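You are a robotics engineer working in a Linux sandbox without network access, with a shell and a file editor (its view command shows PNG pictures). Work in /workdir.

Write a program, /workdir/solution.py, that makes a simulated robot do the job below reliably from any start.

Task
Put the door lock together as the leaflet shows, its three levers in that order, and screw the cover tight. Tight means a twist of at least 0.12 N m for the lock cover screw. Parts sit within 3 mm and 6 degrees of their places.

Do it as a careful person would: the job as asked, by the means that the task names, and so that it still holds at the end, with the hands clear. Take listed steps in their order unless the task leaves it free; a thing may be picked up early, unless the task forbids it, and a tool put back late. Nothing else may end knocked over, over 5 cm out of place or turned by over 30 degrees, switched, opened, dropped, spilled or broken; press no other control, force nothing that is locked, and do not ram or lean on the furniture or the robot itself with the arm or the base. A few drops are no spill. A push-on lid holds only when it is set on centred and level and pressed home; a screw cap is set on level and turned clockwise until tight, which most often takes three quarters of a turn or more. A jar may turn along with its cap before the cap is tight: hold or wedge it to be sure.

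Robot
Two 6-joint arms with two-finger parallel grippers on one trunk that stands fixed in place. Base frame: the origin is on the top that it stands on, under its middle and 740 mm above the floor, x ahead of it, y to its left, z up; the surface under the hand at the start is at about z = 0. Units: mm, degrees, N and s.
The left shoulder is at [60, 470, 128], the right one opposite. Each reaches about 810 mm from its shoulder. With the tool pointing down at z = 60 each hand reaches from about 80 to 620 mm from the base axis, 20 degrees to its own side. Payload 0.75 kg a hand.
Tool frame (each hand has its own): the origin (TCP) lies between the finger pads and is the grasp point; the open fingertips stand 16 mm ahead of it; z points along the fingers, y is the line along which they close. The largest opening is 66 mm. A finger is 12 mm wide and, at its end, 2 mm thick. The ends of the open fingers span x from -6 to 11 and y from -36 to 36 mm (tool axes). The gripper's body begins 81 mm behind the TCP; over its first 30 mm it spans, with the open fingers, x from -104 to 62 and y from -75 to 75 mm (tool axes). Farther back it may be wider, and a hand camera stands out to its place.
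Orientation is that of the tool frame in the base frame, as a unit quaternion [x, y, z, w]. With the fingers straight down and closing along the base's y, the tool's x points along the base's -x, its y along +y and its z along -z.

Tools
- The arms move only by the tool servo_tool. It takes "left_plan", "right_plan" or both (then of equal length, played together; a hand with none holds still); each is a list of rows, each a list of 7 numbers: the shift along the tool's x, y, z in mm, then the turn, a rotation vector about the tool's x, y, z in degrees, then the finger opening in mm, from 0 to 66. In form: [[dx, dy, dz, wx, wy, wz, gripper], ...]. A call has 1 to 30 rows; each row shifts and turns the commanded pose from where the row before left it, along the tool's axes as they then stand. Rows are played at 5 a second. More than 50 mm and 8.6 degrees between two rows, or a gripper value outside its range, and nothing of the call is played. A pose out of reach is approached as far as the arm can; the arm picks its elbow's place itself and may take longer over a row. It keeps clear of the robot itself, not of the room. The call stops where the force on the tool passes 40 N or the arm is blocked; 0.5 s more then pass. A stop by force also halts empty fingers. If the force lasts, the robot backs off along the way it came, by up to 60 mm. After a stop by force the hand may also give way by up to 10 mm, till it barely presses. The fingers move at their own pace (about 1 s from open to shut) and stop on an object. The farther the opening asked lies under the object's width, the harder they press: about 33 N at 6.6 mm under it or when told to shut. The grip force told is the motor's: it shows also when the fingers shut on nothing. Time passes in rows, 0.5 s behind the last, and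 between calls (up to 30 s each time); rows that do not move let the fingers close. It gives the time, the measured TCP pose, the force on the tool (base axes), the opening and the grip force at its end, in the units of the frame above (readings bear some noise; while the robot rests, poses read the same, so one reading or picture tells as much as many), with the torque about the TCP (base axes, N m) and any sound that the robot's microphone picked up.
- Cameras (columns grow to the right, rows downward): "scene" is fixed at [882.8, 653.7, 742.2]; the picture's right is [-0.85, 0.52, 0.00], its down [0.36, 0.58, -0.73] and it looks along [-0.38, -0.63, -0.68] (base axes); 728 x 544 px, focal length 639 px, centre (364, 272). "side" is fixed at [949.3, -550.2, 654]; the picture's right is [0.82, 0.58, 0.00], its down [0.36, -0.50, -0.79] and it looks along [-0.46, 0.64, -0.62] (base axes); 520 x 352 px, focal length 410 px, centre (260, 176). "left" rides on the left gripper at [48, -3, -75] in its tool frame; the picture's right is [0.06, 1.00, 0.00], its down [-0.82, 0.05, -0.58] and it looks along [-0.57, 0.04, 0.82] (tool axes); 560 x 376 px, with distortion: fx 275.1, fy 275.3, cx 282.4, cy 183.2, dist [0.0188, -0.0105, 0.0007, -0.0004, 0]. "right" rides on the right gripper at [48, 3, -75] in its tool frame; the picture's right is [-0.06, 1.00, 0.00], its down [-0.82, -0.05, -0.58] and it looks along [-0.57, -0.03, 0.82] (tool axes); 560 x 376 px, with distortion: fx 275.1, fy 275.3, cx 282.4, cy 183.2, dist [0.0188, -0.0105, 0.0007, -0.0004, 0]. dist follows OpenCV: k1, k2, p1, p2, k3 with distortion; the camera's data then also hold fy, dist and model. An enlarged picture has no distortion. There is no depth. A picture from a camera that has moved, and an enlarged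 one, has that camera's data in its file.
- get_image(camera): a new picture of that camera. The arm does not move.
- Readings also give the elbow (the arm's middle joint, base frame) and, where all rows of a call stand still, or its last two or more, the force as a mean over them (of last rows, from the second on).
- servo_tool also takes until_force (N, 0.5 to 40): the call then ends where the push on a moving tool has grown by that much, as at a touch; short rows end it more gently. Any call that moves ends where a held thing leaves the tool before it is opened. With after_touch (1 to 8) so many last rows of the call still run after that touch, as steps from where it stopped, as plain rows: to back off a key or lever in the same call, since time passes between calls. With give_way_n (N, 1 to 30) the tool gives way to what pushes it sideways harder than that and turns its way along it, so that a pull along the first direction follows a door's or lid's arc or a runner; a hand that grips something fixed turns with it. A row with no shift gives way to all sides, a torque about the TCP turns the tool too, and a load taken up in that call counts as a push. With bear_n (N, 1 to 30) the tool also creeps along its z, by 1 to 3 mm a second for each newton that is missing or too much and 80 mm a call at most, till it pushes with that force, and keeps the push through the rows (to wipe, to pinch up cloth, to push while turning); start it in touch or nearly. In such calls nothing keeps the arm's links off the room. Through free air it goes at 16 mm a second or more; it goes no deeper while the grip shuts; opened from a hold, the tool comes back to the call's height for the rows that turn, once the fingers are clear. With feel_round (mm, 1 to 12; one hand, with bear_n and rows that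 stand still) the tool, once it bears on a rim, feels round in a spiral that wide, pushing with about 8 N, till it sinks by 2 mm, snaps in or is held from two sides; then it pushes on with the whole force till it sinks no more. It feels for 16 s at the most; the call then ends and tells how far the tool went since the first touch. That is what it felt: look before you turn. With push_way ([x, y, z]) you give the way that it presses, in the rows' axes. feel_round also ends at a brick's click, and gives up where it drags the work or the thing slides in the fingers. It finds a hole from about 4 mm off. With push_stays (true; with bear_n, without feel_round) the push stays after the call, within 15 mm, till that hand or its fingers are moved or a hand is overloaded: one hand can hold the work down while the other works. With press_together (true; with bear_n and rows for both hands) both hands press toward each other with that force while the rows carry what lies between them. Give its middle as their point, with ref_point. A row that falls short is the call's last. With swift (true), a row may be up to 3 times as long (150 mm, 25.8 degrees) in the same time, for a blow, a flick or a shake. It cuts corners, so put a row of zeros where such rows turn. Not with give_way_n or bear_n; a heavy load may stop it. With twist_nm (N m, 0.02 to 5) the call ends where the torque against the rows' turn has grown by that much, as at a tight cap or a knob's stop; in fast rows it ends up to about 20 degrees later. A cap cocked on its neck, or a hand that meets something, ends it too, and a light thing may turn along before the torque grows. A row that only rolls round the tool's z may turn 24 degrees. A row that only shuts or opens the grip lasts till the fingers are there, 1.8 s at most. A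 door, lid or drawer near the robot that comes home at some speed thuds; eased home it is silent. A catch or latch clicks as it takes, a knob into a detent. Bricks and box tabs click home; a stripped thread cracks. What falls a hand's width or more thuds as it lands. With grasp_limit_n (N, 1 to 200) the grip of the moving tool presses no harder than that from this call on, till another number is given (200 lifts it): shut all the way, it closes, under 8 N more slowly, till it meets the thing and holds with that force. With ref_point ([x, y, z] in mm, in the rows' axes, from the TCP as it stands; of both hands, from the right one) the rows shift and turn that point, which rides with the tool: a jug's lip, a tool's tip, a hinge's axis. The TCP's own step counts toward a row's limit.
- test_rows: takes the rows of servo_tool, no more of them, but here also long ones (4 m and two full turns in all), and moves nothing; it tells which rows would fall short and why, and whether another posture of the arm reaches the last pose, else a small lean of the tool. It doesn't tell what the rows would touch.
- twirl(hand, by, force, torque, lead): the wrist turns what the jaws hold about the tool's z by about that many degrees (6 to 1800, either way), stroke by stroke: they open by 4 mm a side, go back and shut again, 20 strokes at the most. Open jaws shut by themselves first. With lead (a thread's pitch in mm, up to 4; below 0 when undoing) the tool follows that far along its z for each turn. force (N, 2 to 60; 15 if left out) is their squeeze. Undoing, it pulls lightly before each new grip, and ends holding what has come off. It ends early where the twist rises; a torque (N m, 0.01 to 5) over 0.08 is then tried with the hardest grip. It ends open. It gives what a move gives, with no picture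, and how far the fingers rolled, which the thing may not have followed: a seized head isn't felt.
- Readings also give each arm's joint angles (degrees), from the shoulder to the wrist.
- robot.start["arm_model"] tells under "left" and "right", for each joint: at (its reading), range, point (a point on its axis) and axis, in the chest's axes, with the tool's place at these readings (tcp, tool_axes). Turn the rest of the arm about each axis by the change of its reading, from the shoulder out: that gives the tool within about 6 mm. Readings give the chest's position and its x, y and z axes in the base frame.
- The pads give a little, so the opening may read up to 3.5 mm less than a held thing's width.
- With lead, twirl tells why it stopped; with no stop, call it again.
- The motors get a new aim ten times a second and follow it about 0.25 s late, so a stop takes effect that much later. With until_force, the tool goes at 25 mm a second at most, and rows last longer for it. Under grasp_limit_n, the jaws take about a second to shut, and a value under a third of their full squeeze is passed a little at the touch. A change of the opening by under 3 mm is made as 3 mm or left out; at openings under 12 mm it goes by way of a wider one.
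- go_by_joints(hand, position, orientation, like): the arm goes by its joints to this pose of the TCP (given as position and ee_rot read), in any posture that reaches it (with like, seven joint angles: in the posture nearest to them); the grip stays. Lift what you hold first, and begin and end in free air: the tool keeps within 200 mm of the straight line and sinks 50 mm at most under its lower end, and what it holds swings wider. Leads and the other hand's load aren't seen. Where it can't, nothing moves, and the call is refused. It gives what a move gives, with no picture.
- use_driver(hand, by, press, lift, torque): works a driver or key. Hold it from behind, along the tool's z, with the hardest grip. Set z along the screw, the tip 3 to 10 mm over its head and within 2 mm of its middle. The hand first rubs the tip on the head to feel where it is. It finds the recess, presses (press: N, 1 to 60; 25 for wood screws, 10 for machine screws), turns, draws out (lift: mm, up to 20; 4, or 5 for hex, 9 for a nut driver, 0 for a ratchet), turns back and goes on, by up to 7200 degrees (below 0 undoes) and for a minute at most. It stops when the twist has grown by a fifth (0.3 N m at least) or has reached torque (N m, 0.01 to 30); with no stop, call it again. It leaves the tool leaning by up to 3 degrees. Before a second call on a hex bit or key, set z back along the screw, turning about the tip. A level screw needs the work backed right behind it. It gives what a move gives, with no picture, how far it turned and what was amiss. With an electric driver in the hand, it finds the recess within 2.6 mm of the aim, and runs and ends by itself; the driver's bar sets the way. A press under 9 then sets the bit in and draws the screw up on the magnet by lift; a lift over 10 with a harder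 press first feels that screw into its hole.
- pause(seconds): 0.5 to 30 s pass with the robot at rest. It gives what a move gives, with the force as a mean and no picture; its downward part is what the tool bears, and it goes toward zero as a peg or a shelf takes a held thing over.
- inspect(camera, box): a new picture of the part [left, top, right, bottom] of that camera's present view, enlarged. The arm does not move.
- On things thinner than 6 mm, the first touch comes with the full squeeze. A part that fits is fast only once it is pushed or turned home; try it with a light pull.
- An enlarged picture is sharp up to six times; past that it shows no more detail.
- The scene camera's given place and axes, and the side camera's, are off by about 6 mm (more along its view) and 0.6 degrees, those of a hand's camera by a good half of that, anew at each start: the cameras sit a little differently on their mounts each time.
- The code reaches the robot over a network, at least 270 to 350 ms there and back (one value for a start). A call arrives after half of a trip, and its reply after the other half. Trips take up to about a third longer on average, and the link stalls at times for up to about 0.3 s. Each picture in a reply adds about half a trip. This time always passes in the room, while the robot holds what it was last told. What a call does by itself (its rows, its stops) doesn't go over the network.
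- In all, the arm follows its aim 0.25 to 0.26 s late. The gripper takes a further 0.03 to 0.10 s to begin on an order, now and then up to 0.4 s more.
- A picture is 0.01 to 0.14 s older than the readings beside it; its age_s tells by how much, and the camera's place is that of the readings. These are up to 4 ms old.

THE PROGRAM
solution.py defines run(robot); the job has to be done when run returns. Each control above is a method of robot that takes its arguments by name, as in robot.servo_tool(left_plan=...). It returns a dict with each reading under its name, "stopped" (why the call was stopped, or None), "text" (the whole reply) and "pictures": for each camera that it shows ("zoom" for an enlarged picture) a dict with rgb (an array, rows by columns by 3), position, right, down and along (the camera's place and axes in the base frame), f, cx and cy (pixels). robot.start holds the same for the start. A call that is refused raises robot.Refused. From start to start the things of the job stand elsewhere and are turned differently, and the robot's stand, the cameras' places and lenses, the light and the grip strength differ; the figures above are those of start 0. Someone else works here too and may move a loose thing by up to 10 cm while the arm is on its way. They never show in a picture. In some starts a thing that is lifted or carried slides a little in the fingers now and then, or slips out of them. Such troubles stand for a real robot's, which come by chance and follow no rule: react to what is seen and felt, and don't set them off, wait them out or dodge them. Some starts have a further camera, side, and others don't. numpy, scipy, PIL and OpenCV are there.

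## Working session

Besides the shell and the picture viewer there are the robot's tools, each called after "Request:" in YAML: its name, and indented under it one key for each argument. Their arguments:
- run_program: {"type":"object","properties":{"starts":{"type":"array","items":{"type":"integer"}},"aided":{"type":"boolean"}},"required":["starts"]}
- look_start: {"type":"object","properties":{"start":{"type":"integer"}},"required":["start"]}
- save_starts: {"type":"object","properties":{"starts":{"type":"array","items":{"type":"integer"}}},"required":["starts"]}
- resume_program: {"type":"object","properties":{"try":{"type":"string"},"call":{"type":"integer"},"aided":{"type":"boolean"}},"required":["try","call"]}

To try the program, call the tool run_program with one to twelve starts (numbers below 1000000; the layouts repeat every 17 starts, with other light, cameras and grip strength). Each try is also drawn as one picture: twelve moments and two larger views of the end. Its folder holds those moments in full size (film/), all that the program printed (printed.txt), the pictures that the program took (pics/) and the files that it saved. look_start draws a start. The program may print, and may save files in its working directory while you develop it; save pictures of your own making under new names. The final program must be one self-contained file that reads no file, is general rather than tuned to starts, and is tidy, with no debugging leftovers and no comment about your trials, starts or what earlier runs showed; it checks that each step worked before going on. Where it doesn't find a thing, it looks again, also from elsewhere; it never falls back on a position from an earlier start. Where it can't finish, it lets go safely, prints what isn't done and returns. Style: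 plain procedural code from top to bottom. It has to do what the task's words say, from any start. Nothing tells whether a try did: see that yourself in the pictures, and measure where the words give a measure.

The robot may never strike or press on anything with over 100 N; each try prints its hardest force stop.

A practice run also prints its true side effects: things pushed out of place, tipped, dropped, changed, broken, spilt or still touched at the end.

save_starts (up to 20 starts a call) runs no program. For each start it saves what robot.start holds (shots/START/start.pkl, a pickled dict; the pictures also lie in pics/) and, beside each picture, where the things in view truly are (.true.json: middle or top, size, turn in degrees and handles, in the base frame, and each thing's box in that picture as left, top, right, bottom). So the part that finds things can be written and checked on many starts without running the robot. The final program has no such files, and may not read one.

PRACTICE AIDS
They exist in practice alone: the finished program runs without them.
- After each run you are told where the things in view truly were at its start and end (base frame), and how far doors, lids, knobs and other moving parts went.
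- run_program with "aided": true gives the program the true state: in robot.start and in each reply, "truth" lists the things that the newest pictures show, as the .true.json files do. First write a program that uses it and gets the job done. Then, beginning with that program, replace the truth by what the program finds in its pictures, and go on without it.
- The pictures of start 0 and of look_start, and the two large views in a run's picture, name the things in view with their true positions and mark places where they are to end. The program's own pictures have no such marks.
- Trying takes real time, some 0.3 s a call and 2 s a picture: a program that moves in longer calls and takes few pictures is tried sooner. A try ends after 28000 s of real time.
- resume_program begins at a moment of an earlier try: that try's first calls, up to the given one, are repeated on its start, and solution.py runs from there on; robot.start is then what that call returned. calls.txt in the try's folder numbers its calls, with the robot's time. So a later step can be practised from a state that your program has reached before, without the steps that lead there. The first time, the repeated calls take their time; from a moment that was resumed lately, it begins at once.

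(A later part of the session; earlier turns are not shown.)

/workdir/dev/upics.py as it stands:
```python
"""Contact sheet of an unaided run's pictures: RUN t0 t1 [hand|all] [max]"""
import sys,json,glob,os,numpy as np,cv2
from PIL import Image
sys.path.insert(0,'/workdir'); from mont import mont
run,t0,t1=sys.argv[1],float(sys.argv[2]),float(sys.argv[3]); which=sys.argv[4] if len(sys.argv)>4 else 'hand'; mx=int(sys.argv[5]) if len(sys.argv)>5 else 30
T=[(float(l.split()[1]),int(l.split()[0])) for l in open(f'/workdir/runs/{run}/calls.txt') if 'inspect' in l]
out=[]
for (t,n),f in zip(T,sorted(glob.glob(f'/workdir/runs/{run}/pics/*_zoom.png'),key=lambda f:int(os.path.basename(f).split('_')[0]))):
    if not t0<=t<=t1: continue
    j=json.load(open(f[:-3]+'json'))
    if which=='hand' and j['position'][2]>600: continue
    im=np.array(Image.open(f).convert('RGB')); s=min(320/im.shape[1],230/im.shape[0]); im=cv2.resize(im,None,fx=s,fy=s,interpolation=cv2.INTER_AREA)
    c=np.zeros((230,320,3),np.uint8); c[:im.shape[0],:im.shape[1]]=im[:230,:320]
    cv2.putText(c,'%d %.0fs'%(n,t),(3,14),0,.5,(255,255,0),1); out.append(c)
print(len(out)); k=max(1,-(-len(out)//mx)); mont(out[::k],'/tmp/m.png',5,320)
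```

View /tmp/m1.png

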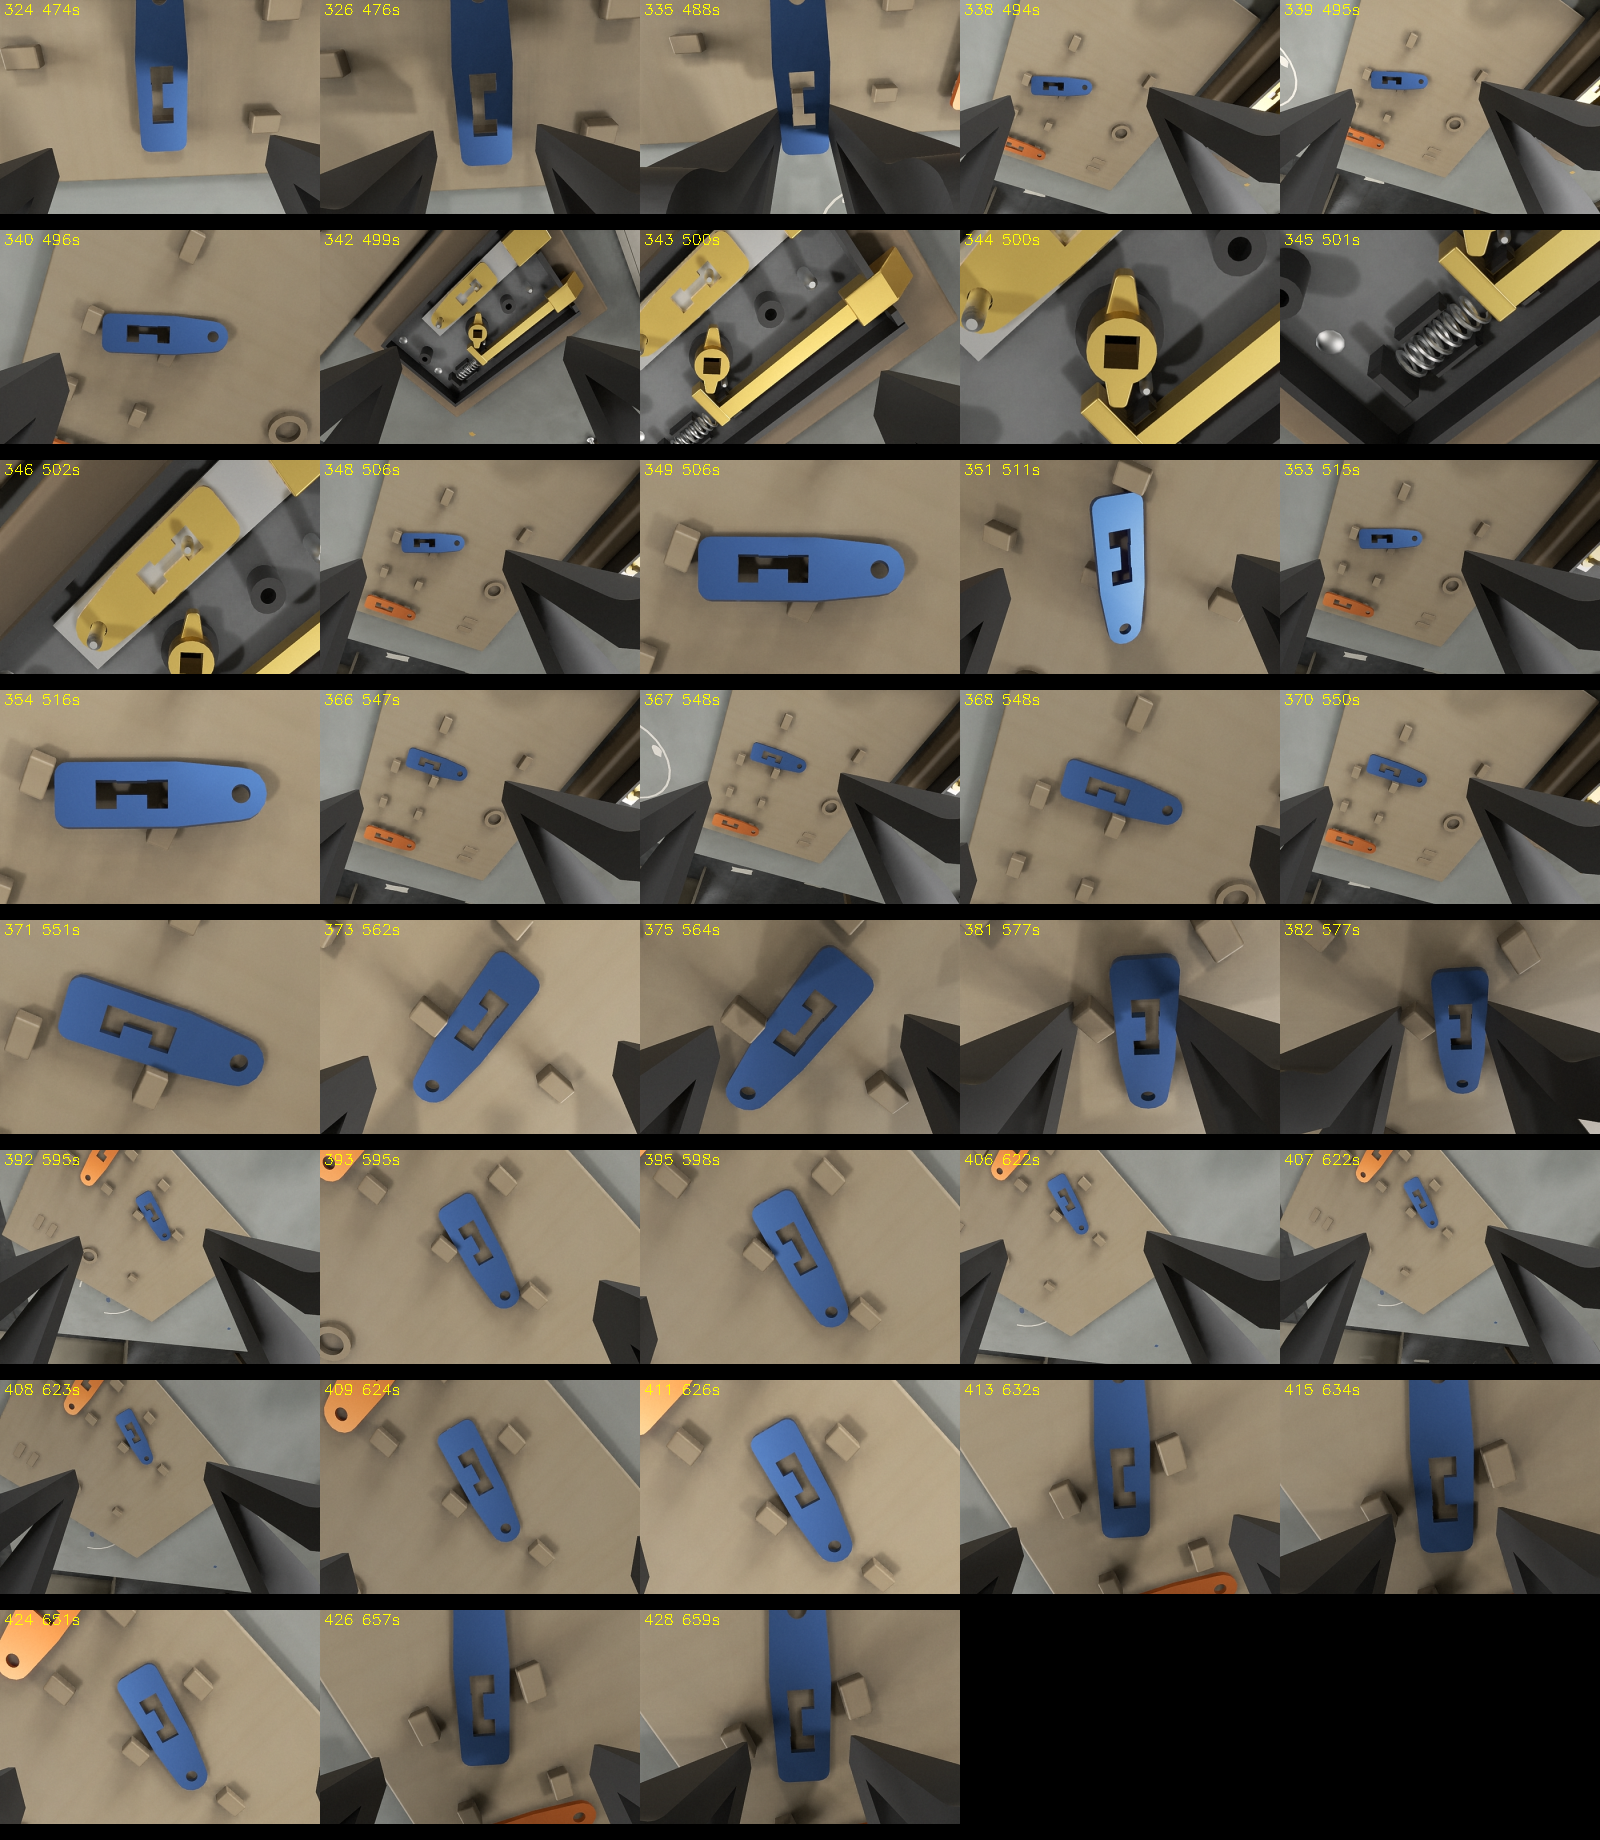

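```bash
cd /workdir; python dev/upics.py 042_start820111 1100 1400 all 45; cp /tmp/m.png /tmp/m1.png; awk '$2>1100 && $2<1400' runs/042_start820111/calls.txt | awk '{printf "%s:%s:%s ", $1,$2,substr($4,1,3)}'; cat src/82_pick.py src/83_regrasp.py
```

```text
67
769:1100.7:ins 770:1102.2:ser 771:1103.6:ser 772:1104.8:ser 773:1106.1:ser 774:1107.3:ser 775:1108.7:ser 776:1110.0:ser 777:1111.2:ser 778:1112.6:ser 779:1113.9:ser 780:1114.2:ins 781:1114.9:ins 782:1115.6:ins 783:1116.2:ins 784:1116.9:ins 785:1117.5:ins 786:1119.1:ser 787:1120.3:ser 788:1122.6:ser 789:1124.3:ser 790:1124.7:ins 791:1125.3:ins 792:1126.0:ins 793:1126.6:ins 794:1127.4:ins 795:1132.5:ser 796:1136.7:ser 797:1137.1:ins 798:1139.0:ser 799:1139.3:ins 800:1140.8:ser 801:1142.1:ser 802:1143.5:ser 803:1144.8:ser 804:1148.7:ser 805:1150.7:ser 806:1152.0:ser 807:1155.8:ser 808:1156.2:ins 809:1157.7:ser 810:1159.0:ser 811:1160.3:ser 812:1161.6:ser 813:1163.0:ser 814:1166.8:ser 815:1168.5:ser 816:1169.8:ser 817:1173.6:ser 818:1173.9:ins 819:1175.5:ser 820:1176.8:ser 821:1178.0:ser 822:1181.9:ser 823:1183.2:ser 824:1184.4:ser 825:1188.2:ser 826:1188.6:ins 827:1190.1:ser 828:1191.4:ser 829:1192.6:ser 830:1194.0:ser 831:1197.8:ser 832:1199.2:ser 833:1200.5:ser 834:1204.4:ser 835:1204.8:ins 836:1206.3:ser 837:1207.6:ser 838:1208.9:ser 839:1210.2:ser 840:1211.4:ser 841:1212.7:ser 842:1214.0:ser 843:1217.8:ser 844:1219.1:ser 845:1220.5:ser 846:1224.3:ser 847:1224.7:ins 848:1226.2:ser 849:1227.4:ser 850:1228.6:ser 851:1229.9:ser 852:1233.7:ser 853:1235.0:ser 854:1236.2:ser 855:1240.2:ser 856:1240.5:ins 857:1242.0:ser 858:1243.3:ser 859:1244.5:ser 860:1245.9:ser 861:1247.2:ser 862:1248.4:ser 863:1249.7:ser 864:1253.6:ser 865:1254.9:ser 866:1256.1:ser 867:1260.0:ser 868:1260.3:ins 869:1262.0:ser 870:1263.3:ser 871:1264.7:ser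 872:1266.0:ser 873:1267.2:ser 874:1268.5:ser 875:1272.5:ser 876:1274.2:ser 877:1275.4:ser 878:1279.3:ser 879:1280.6:ser 880:1281.7:ser 881:1284.0:ser 882:1285.8:ser 883:1286.2:ins 884:1286.8:ins 885:1287.4:ins 886:1288.1:ins 887:1293.8:ser 888:1294.2:ins 889:1294.9:ins 890:1298.2:ser 891:1302.2:ser 892:1302.5:ins 893:1304.3:ser 894:1304.6:ins 895:1306.5:ser 896:1307.8:ser 897:1309.4:ser 898:1310.9:ser 899:1312.9:ser 900:1313.4:ins 901:1319.6:ser 902:1325.1:ser 903:1325.5:ins 904:1326.3:ins 905:1326.8:ins 906:1327.5:ins 907:1328.1:ins 908:1328.7:ins 909:1330.7:ser 910:1331.1:ins 911:1331.8:ins 912:1332.4:ins 913:1333.1:ins 914:1333.7:ins 915:1334.3:ins 916:1335.8:ser 917:1337.1:ser 918:1338.3:ser 919:1339.7:ser 920:1340.9:ser 921:1342.3:ser 922:1343.5:ser 923:1344.8:ser 924:1346.1:ser 925:1347.3:ser 926:1348.6:ser 927:1349.8:ser 928:1351.2:ser 929:1352.6:ser 930:1353.9:ser 931:1355.2:ser 932:1355.7:ins 933:1356.3:ins 934:1357.1:ins 935:1357.7:ins 936:1358.3:ins 937:1358.9:ins 938:1361.5:ser 939:1361.9:ins 940:1362.6:ins 941:1363.2:ins 942:1363.9:ins 943:1364.5:ins 944:1365.0:ins 945:1367.4:ser 946:1368.5:ser 947:1369.9:ser 948:1371.1:ser 949:1372.3:ser 950:1373.6:ser 951:1374.9:ser 952:1376.2:ser 953:1377.5:ser 954:1378.7:ser 955:1379.8:ser 956:1381.1:ser 957:1382.4:ser 958:1383.7:ser 959:1385.0:ser 960:1385.4:ins 961:1386.1:ins 962:1386.8:ins 963:1387.4:ins 964:1388.1:ins 965:1388.7:ins 966:1390.5:ser 967:1390.9:ins 968:1391.5:ins 969:1392.1:ins 970:1392.7:ins 971:1393.2:ins 972:1393.8:ins 973:1395.6:ser 974:1397.0:ser 975:1398.4:ser 976:1399.7:ser # ---------------------------------------------------------------- picking up and putting down


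def backed(T, mm):
    """T moved up by mm, square to the line along which the fingers close."""
    return shift(*unit(UP - T[2, 1] * T[:3, 1]) * mm) @ T


def grip_room(name, at, pose, width, scene):
    """The cost of the fingers' want of room for this grip on a thing at a pose, and the opening to come with."""
    T, choices = at @ pose, []
    free = room(gripper(round(width)), T, scene, 2.5) if fits_between(name, pose, width) else 0
    for spare, cost in ((15, 0), (9, 0.4), (5, 1.2)) if free > 0.1 else ():
        model, beside = gripper(round(width + spare)), 4
        for mm in (4, 9, 18, 30, 45):
            beside = room(model, backed(T, mm), scene + [(MODELS[name], at, radius_of(name))], beside)
        under = room(model, T, scene, free)
        choices.append((tightness(under) / 2 + tightness(beside, 4) + cost, round(width + spare)))
        if beside == 4 and under >= free - 0.2:
            break
    return min(choices, default=(np.inf, 66))


def best_grip(hand, name, grips, later, at=None):
    """The best of these grips on a thing, as it lies or were it at a pose; later is what each costs afterwards."""
    (poses, widths, extra), at = grips, place(name) if at is None else at
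    costs, scene, best = extra + later + effort(hand, at @ poses), surroundings(name), dict(cost=np.inf)
    for k in np.argsort(costs):
        if costs[k] >= best["cost"]:
            break
        cost, width = grip_room(name, at, poses[k], widths[k], scene)
        if costs[k] + cost < best["cost"]:
            best = dict(cost=costs[k] + cost, pose=poses[k], width=widths[k], least=widths[k] - 4.5, opening=width)
    return best


def seat_costs(hand, name):
    """What it costs to bring a part to its seat, for each grip."""
    k, tips, costs = seatable(name)
    out = np.full(len(GRIPS[name][0]), np.inf)
    np.minimum.at(out, k, costs + effort(hand, place(BASES[name]) @ tips))
    return out


def miss(name, why):
    now["missed"][name] = place(name)[:3, 3]
    raise Trouble("the %s %s" % (name, why))


def insist(camera, name, least, astray=np.zeros(6)):
    return look_at(camera, name, least, astray) or miss(whole(name), "is not where it was")


def reach_for(hand, name, grip):
    """Bring the open fingers to a grip, looking at the thing on the way down."""
    def pose():
        return place(name) @ grip["pose"]
    planned, model, scene = pose(), gripper(grip["opening"]), surroundings(name)
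    roomy = [width for width in (36, 50, 66) if room(gripper(width), backed(planned, 45), scene) >= 12]
    wide = max([grip["opening"]] + roomy)
    if wide < 66:
        set_fingers(hand, wide)
    travel(hand, backed(planned, 45), wide)
    insist(hand, name, 0.42 if name in ("case", "cover") else 0.5, adrift(name, 3, 4))
    if not near(planned, pose(), 30, 12) or room(model, backed(pose(), 4), surroundings(name), 1) < 0:
        raise Trouble("the %s lies otherwise than it seemed" % name)
    glide(hand, backed(pose(), 16), 15, width=grip["opening"])
    settle(hand, backed(pose(), 14), 2.5, 4, 2)
    insist(hand, name, 0.42, adrift(name, 1.5, 2))
    glide(hand, backed(pose(), 3), 6)
    under = apply(pose(), model["corners"])[:, 2].min() - corners_of(name)[:, 2].min() + lift_of(name)
    if name in LEVERS + SCREWS and abs(lift_of(name)) < 3 and under < 2.5:
        # A thin thing is taken with the fingertips resting on what it lies on.
        settle(hand, shift(0, 0, 2.5 - under) @ pose(), 1, 1, 1.2, 12)
        glide(hand, shift(0, 0, -1.5 - under) @ pose(), 2, free=False)
    else:
        settle(hand, pose(), 1.2, 0.7, 1.2, 12)


def grasp(hand, name, grip):
    """Shut the fingers on the thing."""
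    if not grip["least"] < set_fingers(hand, 0, 3) < grip["width"] + 2.5:
        loosen(whole(name), adrift(whole(name), 3, 8))
        raise Trouble("the fingers did not get hold of the %s" % name)


def pick(hand, name, grip):
    """Take a thing, lift it and see that it came along."""
    reach_for(hand, name, grip)
    now["home"].discard(name)
    grasp(hand, name, grip)
    axis = place(name)[:3, 2]
    way = 55 * axis if name == "driver" and axis[2] > 0.9 else 35 * UP
    hand_over(name, hand)
    loosen(name, (0.8, 1.2, 0.8, 2, 2, 3))
    glide(hand, shift(*way) @ tip(hand), 8, free=False)
    check_load(hand, name)
    now["fumbles"][name] = 0
    now["hemmed"].discard(name)


def check_load(hand, name):
    """See how the thing now lies in the fingers."""
    loosen(name, (0.3, 0.1, 0.3, 0.3, 1, 0.3))
    if width_of(hand) < 0.5 or not any(look_at(hand, name, 0.38, adrift(name, *astray))
                                       for astray in ((2, 4), (6, 14))):
        raise Trouble("the %s is not in the fingers as it should be" % name)


def let_go(hand, width, onto=None):
    """Open the fingers without a jerk and draw them up."""
    relax(hand)
    load = load_of(hand)
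    if load:
        hand_over(load, onto)
        loosen(load, (0.8, 0.8, 1.5, 2, 2, 2))
    set_fingers(hand, min(width, 66), 3)
    start = tip(hand)
    play(hand, [readings_for(hand, backed(start, mm)) for mm in (4, 8, 13, 20, 30, 42)], free=False)
# ---------------------------------------------------------------- putting a thing down to take it anew

YAWS = np.array(around(rz))
# Pairs of an attitude in which a thing may be let go on the bench, and the one in which it then comes to rest.
TOPPLES = ([(rx(roll), rx(0)) for roll in (0, -20, 20, -40, 40, -55, 55)]
           + [(ry(pitch), rx(0)) for pitch in (-20, 20, -68, 68, -76, 76)])
RESTS = {
    "follower": TOPPLES[:3] + [(rx(side * roll), rx(side * 90)) for side in (-1, 1) for roll in (90, 105)],
    "spring": [(T, T) for T in around(rx, 10)], "cover": TOPPLES[:1],
    "driver": [(rx(98) @ T, rx(98) @ T) for T in around(rz)],
    **dict.fromkeys(["latch", "dead bolt", *LEVERS], TOPPLES + [(rx(180), rx(180))]),
    **dict.fromkeys(SCREWS, [(rx(tilt) @ T, rx(76) @ T) for T in around(rz, 10) for tilt in (56, 76, 110)])}
TOLL = 3.0    # the cost of putting a thing down on its way


def gaps_on_bench(points, bodies):
    """How far these points, given as complex numbers, are from the footprints of the bodies; below zero within them."""
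    free = np.ones((900, 500), np.uint8)
    for corners in bodies:
        fill_hull(free, corners[:, :2] / 2 + (0, 450), 0)
    outer, inner = (2 * cv2.distanceTransform(mask, cv2.DIST_L2, 5).clip(0, 500) for mask in (free, 1 - free))
    return (outer - inner)[(points.imag / 2 + 450).round().astype(int).clip(0, 899),
                           (points.real / 2).round().astype(int).clip(0, 499)]


def free_spot(hand, name):
    """A bare place on the bench or a board, near the thing, where the hand can lean in any direction."""
    ends, beyond = [place(board)[1, 3] for board in FURNITURE[1:3] if board in state], 255 - SIZES[name] / 2
    points = (np.arange(280, 571, 10)[:, None] + 1j * np.arange(min(ends) - beyond, max(ends) + beyond, 10)).ravel()
    others = [corners_of(other) for other in things() if other != name and carrier[other] not in HANDS]
    tall = [corners for corners in others if corners[:, 2].max() > 40]
    costs = ((SIZES[name] + 30 - gaps_on_bench(points, others)).clip(0) * 8
             + (150 - gaps_on_bench(points, tall)).clip(0)
             + np.abs(np.abs(points - complex(*shoulder[hand][:2, 3])) - 360)
             + 0.2 * np.abs(points - complex(*place(name)[:2, 3])))
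    return shift(points[costs.argmin()].real, points[costs.argmin()].imag, 0)


def on_bench(name, attitude):
    T = attitude @ shift(*-MIDDLES[name])
    return shift(0, 0, -corners_of(name, T)[:, 2].min()) @ T


def footing(name, attitude, spot):
    """Where a thing in this attitude is put down, and how far the fingers can go below it there.

    An upturned lever goes on the follower's ring, where fingers that lean enough to turn it over can take it."""
    if name in LEVERS and attitude[2, 2] < -0.9:
        return place("parts board") @ shift(55, -30, 13.5), 4.5
    return spot, 0.0


def spot_costs(hand, name, spot, attitude, grips, widths):
    """The cost, by yaw and grip, of holding a thing on the spot; and by grip, how high the fingers keep it there."""
    tips, (spot, below) = on_bench(name, attitude) @ grips, footing(name, attitude, spot)
    drops = (0.8 - below - tips[:, 2, 3] + 5 * np.abs(tips[:, 2, 0]) + (widths / 2 + 5) * np.abs(tips[:, 2, 1])).clip(0)
    costs, good = np.full((len(YAWS), len(grips)), np.inf), (slant(tips) < 7) & (drops < 7)
    costs[:, good] = effort(hand, spot @ YAWS[:, None] @ tips[good])
    return costs, drops


def put_costs(hand, name, spot, later, grips, widths):
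    """By way of resting: the cost of putting a thing down, by yaw and grip; of taking it again, by yaw; the drops."""
    poses, spans, extra = GRIPS[name]
    useful, rows = np.isfinite(later), []
    for attitude, rest in RESTS[name]:
        (costs, drops), again = spot_costs(hand, name, spot, attitude, grips, widths), np.zeros((len(YAWS), 1))
        if np.isfinite(costs).any():
            again, lifts = spot_costs(hand, name, spot, rest, poses[useful], spans[useful])
            again = again + (extra + later)[useful] + np.where(lifts > 0, np.inf, 0)
            again = again.min(1, initial=np.inf, keepdims=True)
        rows.append((costs + TOLL + drops / 3 + norm(gap(attitude, rest)) / 40, again, drops))
    return table_of(rows)


def detour_costs(hand, name, spot, later):
    """What each grip costs afterwards, if the thing may be put down once more on its way."""
    costs, again, _ = put_costs(hand, name, spot, later, *GRIPS[name][:2])
    return np.minimum(later, (costs + again).min((0, 1)))


def put_plan(hand, name, spot, later):
    """The cost and pose of the best way to put down a thing as it lies in the fingers."""
    grip, scene, best = inv(state[name]), surroundings(name), (np.inf, None)
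    tables = put_costs(hand, name, spot, later, grip[None], np.array([width_of(hand)]))
    costs, again, drops = (table[..., 0] for table in tables)
    totals, opened = costs + again, gripper(width_of(hand) + 6)
    for yaw in np.argsort(totals.min(0)):
        for way in np.argsort(totals[:, yaw])[:4]:
            T, rest = (footing(name, attitude, spot)[0] @ YAWS[yaw] @ on_bench(name, attitude)
                       for attitude in RESTS[name][way])
            T = shift(0, 0, drops[way] + 0.5) @ T
            if totals[way, yaw] < best[0] - 0.7 and room(opened, shift(0, 0, 4) @ T @ grip, scene) > 3:
                cost = costs[way, yaw] + best_grip(hand, name, GRIPS[name], later, shift(0, 0, 0.3) @ rest)["cost"]
                best = min(best, (cost, T), key=lambda item: item[0])
                break
    return best


def put_down(hand, name, T):
    """Set the held thing on the bench at T, and see where it comes to rest."""
    goal = T @ inv(state[name])
    travel(hand, shift(0, 0, 25) @ goal)
    glide(hand, shift(0, 0, 3) @ goal, 8)
    settle(hand, goal, 5, 1, 3, free=False)
    let_go(hand, width_of(hand) + 8)
    now["missed"][name] = place(name)[:3, 3]


def rake(hand, name):
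    """Draw a thing that offers no grip toward open ground, with the shut fingertips on top of it."""
    model, T, scene = MODELS[name], place(name), surroundings(name)
    rise = apply(T, model["bodies"][0].mean(0)) + np.outer(np.arange(0, 40, 0.5), UP)
    top = rise[np.argmax(depth_in(model["solids"], apply(inv(T), rise)) < 0)]
    skin, ways = apply(T, model["skin"]), np.exp(1j * np.radians(np.arange(0, 360, 15)))
    bodies = [apply(pose, body) for other, pose, _ in scene for body in other["bodies"]]
    bodies = [body for body in bodies if body[:, 2].max() > skin[:, 2].min() + 2]
    gaps = sum(gaps_on_bench(skin[:, :2] @ (1, 1j) + mm * ways[:, None], bodies).min(1).clip(0, 30)
               for mm in (8, 20, 35))
    pull = shift(35 * ways[gaps.argmax()].real, 35 * ways[gaps.argmax()].imag, 0)
    poses = np.array([facing_pose(hand, top, lean, roll) for lean in (0, 15, 30) for roll in range(-135, 180, 45)])
    costs = effort(hand, poses) + [tightness(min(room(gripper(0), end @ pose, scene) for end in (np.eye(4), pull)))
                                   for pose in poses]
    if costs.min() < np.inf:
        start = poses[costs.argmin()]
        set_fingers(hand, 0)
        travel(hand, backed(start, 30))
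        glide(hand, backed(start, 5), 8)
        settle(hand, backed(start, 3), 1.5, 1)
        glide(hand, backed(start, -6), 2, free=False)
        glide(hand, pull @ backed(start, -6), 4, free=False)
        let_go(hand, 0)
    miss(name, "offers the %s hand no grip" % hand)
```

View /tmp/m1.png

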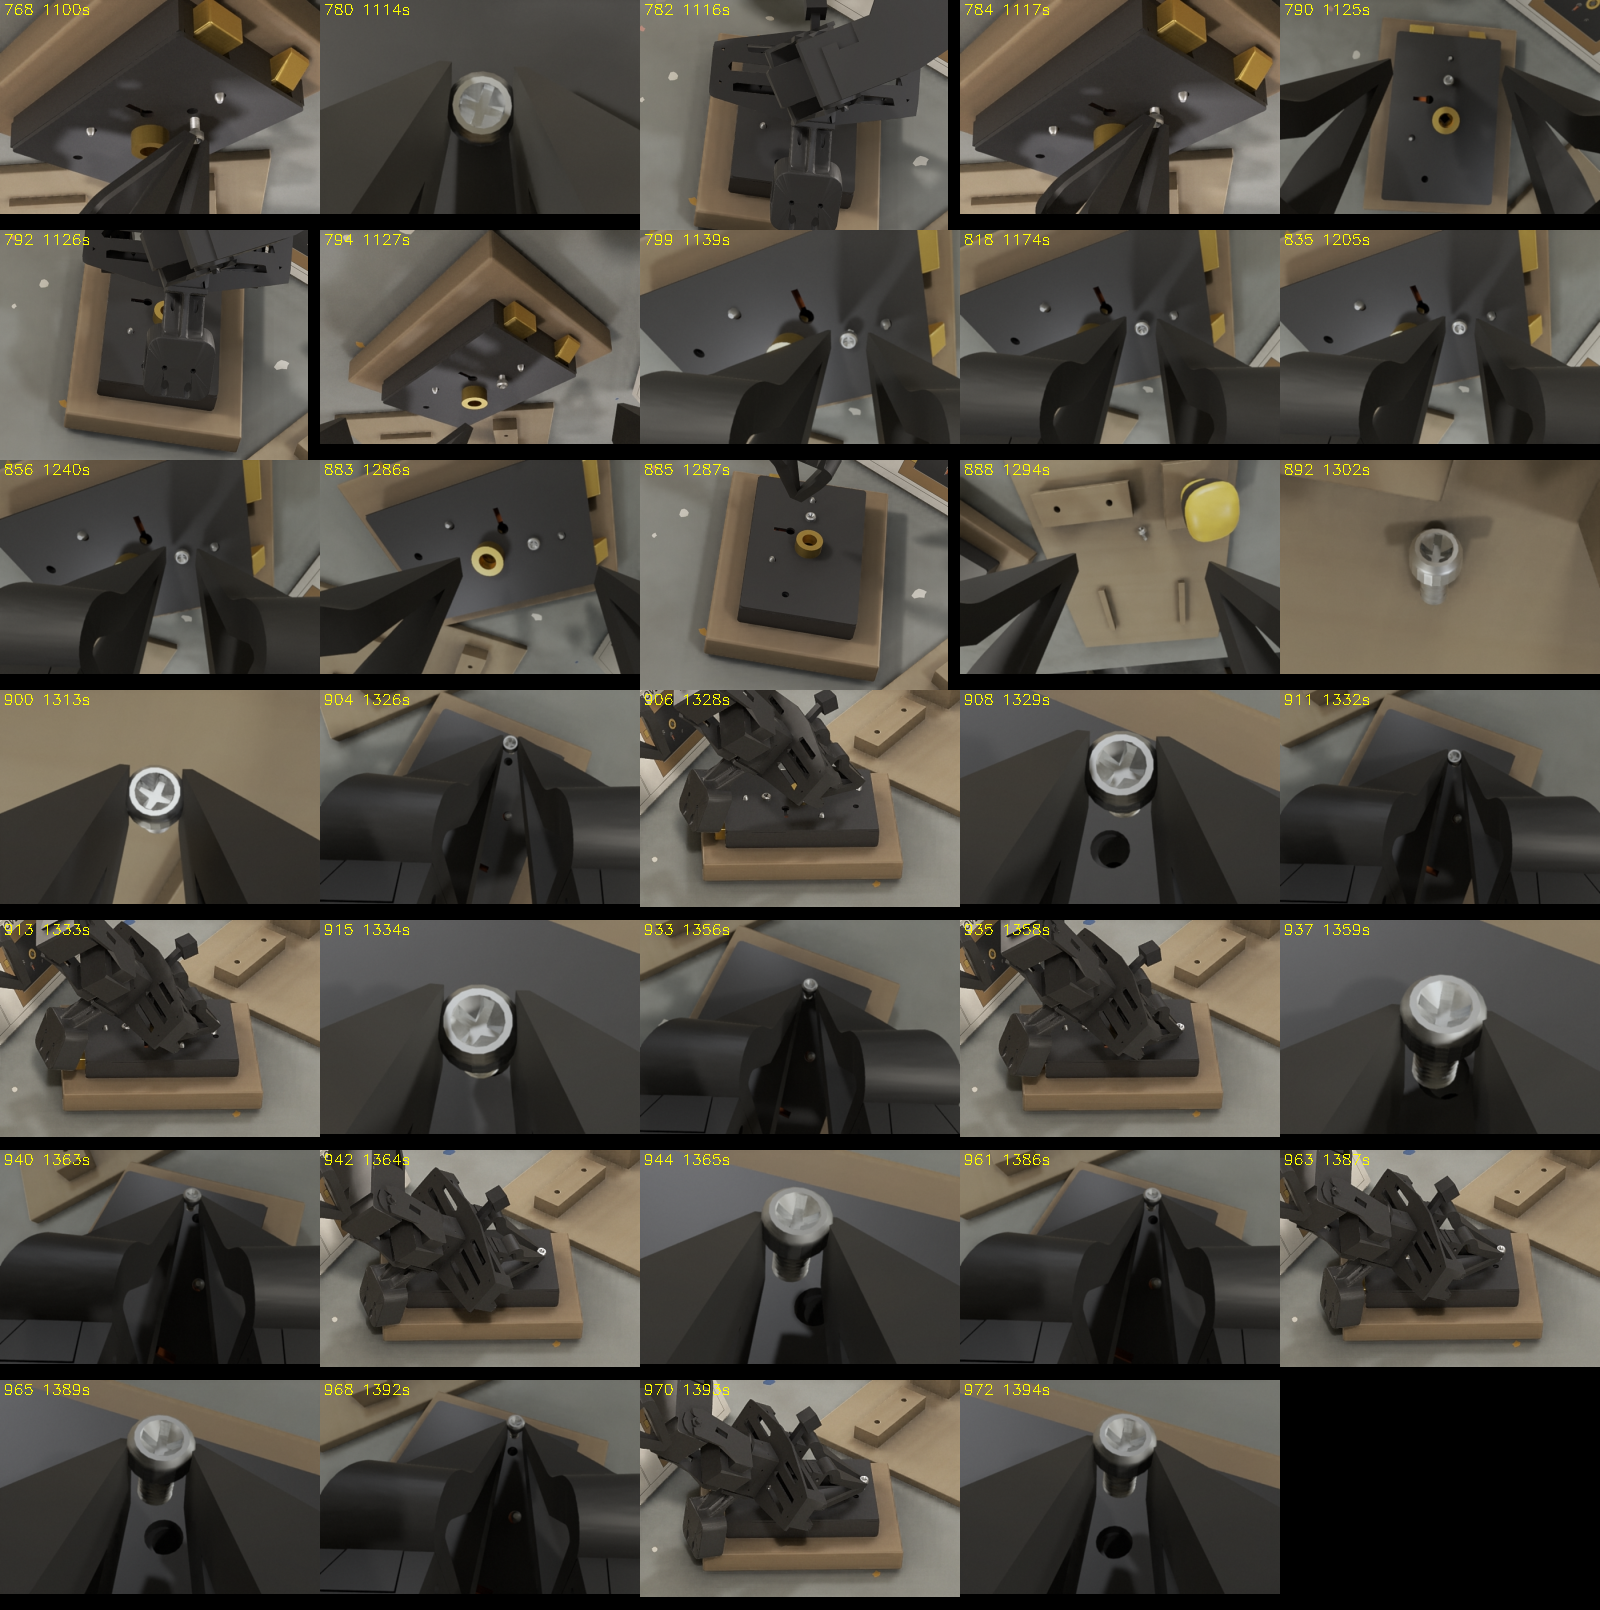

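```bash
cd /workdir; python dev/upics.py 042_start820111 1400 1640 all 45; cp /tmp/m.png /tmp/m1.png; python dev/upics.py 042_start820111 1640 2520 all 50; cp /tmp/m.png /tmp/m2.png; cat src/84_seat.py
```

```text
77
594
# ---------------------------------------------------------------- bringing a thing to its seat

# The height above its seat at which a thing first meets its base, and how far off its seat it may be left.
ENTRIES = {"latch": 15, "follower": 4.6, "spring": 12.3, "dead bolt": 22, **dict(zip(LEVERS, (19, 16, 13))),
           "cover": 6.2, **dict.fromkeys(SCREWS, 5.2), "driver": 36}
SLACK = {**dict.fromkeys(PARTS, (2.4, 5)), "latch": (2, 5), "follower": (2.4, 3.2), "spring": (2.8, 6),
         "cover": (2, 1.6), **dict.fromkeys(SCREWS, (2.5, 12)), "driver": (8, 14)}
LANDED = 2.6    # a thing that stops less than this above its goal has arrived


def seat_plan(hand, name, options):
    """The cost, pose and drop of the best of these ways to seat a thing as it lies in the fingers."""
    grip = inv(state[name])
    costs, choices = effort(hand, place(BASES[name]) @ options @ grip), []
    for i in np.argsort(costs)[:4]:
        cost, drop = drop_for(name, options[i], grip, width_of(hand) + 1)
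        choices.append((costs[i] + cost, options[i], drop))
    return min(choices, key=lambda item: item[0])


def look_at_seat(hand, name):
    """See the held thing and the base under it in the same light."""
    base = BASES[name]
    seat = corners_of(name, place(base) @ SEATS[name])
    check_load(hand, name)
    loosen(base, adrift(base, 0.2, 0.1))
    if name == "cover":
        seen = look_from_afar(name, base)
    else:
        view = zoom(hand, np.vstack([seat, corners_of("case")[8:16]]), 10) if base == "case" else zoom(hand, seat, 40)
        seen = observe(base, view, 0.42, adrift(base, 1, 1))
    if not seen:
        miss(base, "is not where it was")
    if name in SCREWS:
        look_from_afar(name, "cover")
        view = zoom(hand, np.vstack([seat, corners_of(name)]), 5)
        observe(name, view, 0.45)
        observe("cover", view, 0.55, adrift(base, 1, 0))


def look_from_afar(name, base):
    """See a thing together with its base by each camera that stands off. Tells whether any shows the base."""
    seen = False
    for camera in fixed_cameras() + list(now["witnesses"]):
        view = zoom(camera, np.vstack([corners_of(name), corners_of(base)]), 8)
        seen |= observe(base, view, 0.48, adrift(whole(base), 1, 0.5))
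        observe(name, view, 0.55 if name in SCREWS else 0.48)
    return seen


def sink(hand, goal, beyond):
    """Lower the hand to goal and this far beyond in short steps, bearing lightly and steering where it catches."""
    push, caught, left = np.zeros(2), 0, gap(goal, tip(hand))[2]
    while left > 0.7 - beyond and caught < (2 if left < LANDED else 5):
        height = max(left - 3.5 - min(caught, 1), -0.3 - beyond)
        play(hand, [readings_for(hand, shift(*push, height) @ goal)], free=False)
        off = gap(goal, tip(hand))
        push, caught = (push / 2, 0) if left - off[2] > 0.8 else ((push - 0.7 * off[:2]).clip(-4, 4), caught + 1)
        left = off[2]


def offsets_for(name):
    """How far along the case from its seat a part goes in, and is left.

    The latch goes in with its tail clear of the guides and is then drawn out; the spring goes midway between that
    tail and its stop."""
    if name == "spring" and "latch" in state:
        return (np.clip((inv(place("case")) @ place("latch") - SEATS["latch"])[0, 3], -1, 3) / 2,) * 2
    return (1.3, -1.0) if name == "latch" else (0.0, 0.0)


def insert(hand, name, seating, drop):
    """Lower the held thing into its seat and let it go. Where it catches, look again and try a little aside."""
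    def goal(height, aside=0j):
        return place(BASES[name]) @ shift(aside.real, aside.imag, height) @ seating @ inv(state[name])
    travel(hand, goal(ENTRIES[name] + 16))
    if name in SCREWS + ["cover"]:
        call_witness(hand, place(name)[:3, 3] - 20 * UP)
    look_at_seat(hand, name)
    entering, staying = offsets_for(name)
    for aside in entering + np.r_[0, 0, 1.6 * np.exp(2.5j * np.arange(5))]:
        glide(hand, goal(ENTRIES[name] + 5), 6, free=False)
        look_at_seat(hand, name)
        settle(hand, goal(ENTRIES[name] + 2.5, aside), 0.7, 1.5, 0.6, 10)
        sink(hand, goal(drop, aside), 0 if name in LEVERS else 1.5)
        look_at_seat(hand, name)
        if gap(goal(drop), tip(hand))[2] < LANDED:
            break
    else:
        raise Trouble("the %s does not go down into its seat" % name)
    if name in ("latch", "spring", "dead bolt"):
        settle(hand, goal(drop + gap(goal(drop), tip(hand))[2] + 0.2, staying), 0.7, 1.5, 2, 6, free=False)
    let_go(hand, width_of(hand) + 5, BASES[name])


def nearest_seat(name):
    """Of the poses in which a thing is in its seat, the one most like the pose that it has."""
    T = inv(place(BASES[name])) @ place(name)
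    return max((SEATS[name] @ alike for alike in ALIKE.get(name, [np.eye(4)])),
               key=lambda seat: (seat * T)[:3, :3].sum())


def seat_error(name):
    """How far a thing is from its seat, in mm and degrees; a screw or the driver may be lower."""
    step = gap(nearest_seat(name), inv(place(BASES[name])) @ place(name))
    if name in SCREWS + ["driver"]:
        return norm(step[:3].clip((-np.inf, -np.inf, 0))), angle(place(name)[:3, 2], UP)
    return norm(step[:3]), norm(step[4:] if name == "spring" else step[3:])


def judge(name):
    """Note whether a thing that has just been seen is in its seat; the cover is then one with the case."""
    now["home"].discard(name)
    if all(np.less(seat_error(name), SLACK[name])):
        now["home"].add(name)
        hand_over(name, BASES[name])
        if name == "cover":
            believe(name, SEATS[name], (0.2, 0.2, 0.1, 0.05, 0.05, 0.2), on="case")
    return name in now["home"]


def seated(name):
    return name in now["home"] and name not in now["missed"]


def review(hand, name):
    """Look, with open fingers, at how a thing has come to rest on its base."""
    set_fingers(hand, 66, 4)
    if name == "cover":
        look_from_afar(name, "case")
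        look_over(place(name)[:3, 3], 280, 25, hand)
    look_at(hand, BASES[name], 0.42, adrift(BASES[name], 1, 1))
    insist(hand, name, 0.42, adrift(name, 2, 5))
    if name in SCREWS or not judge(name):
        look_from_afar(name, BASES[name])
        judge(name)
```

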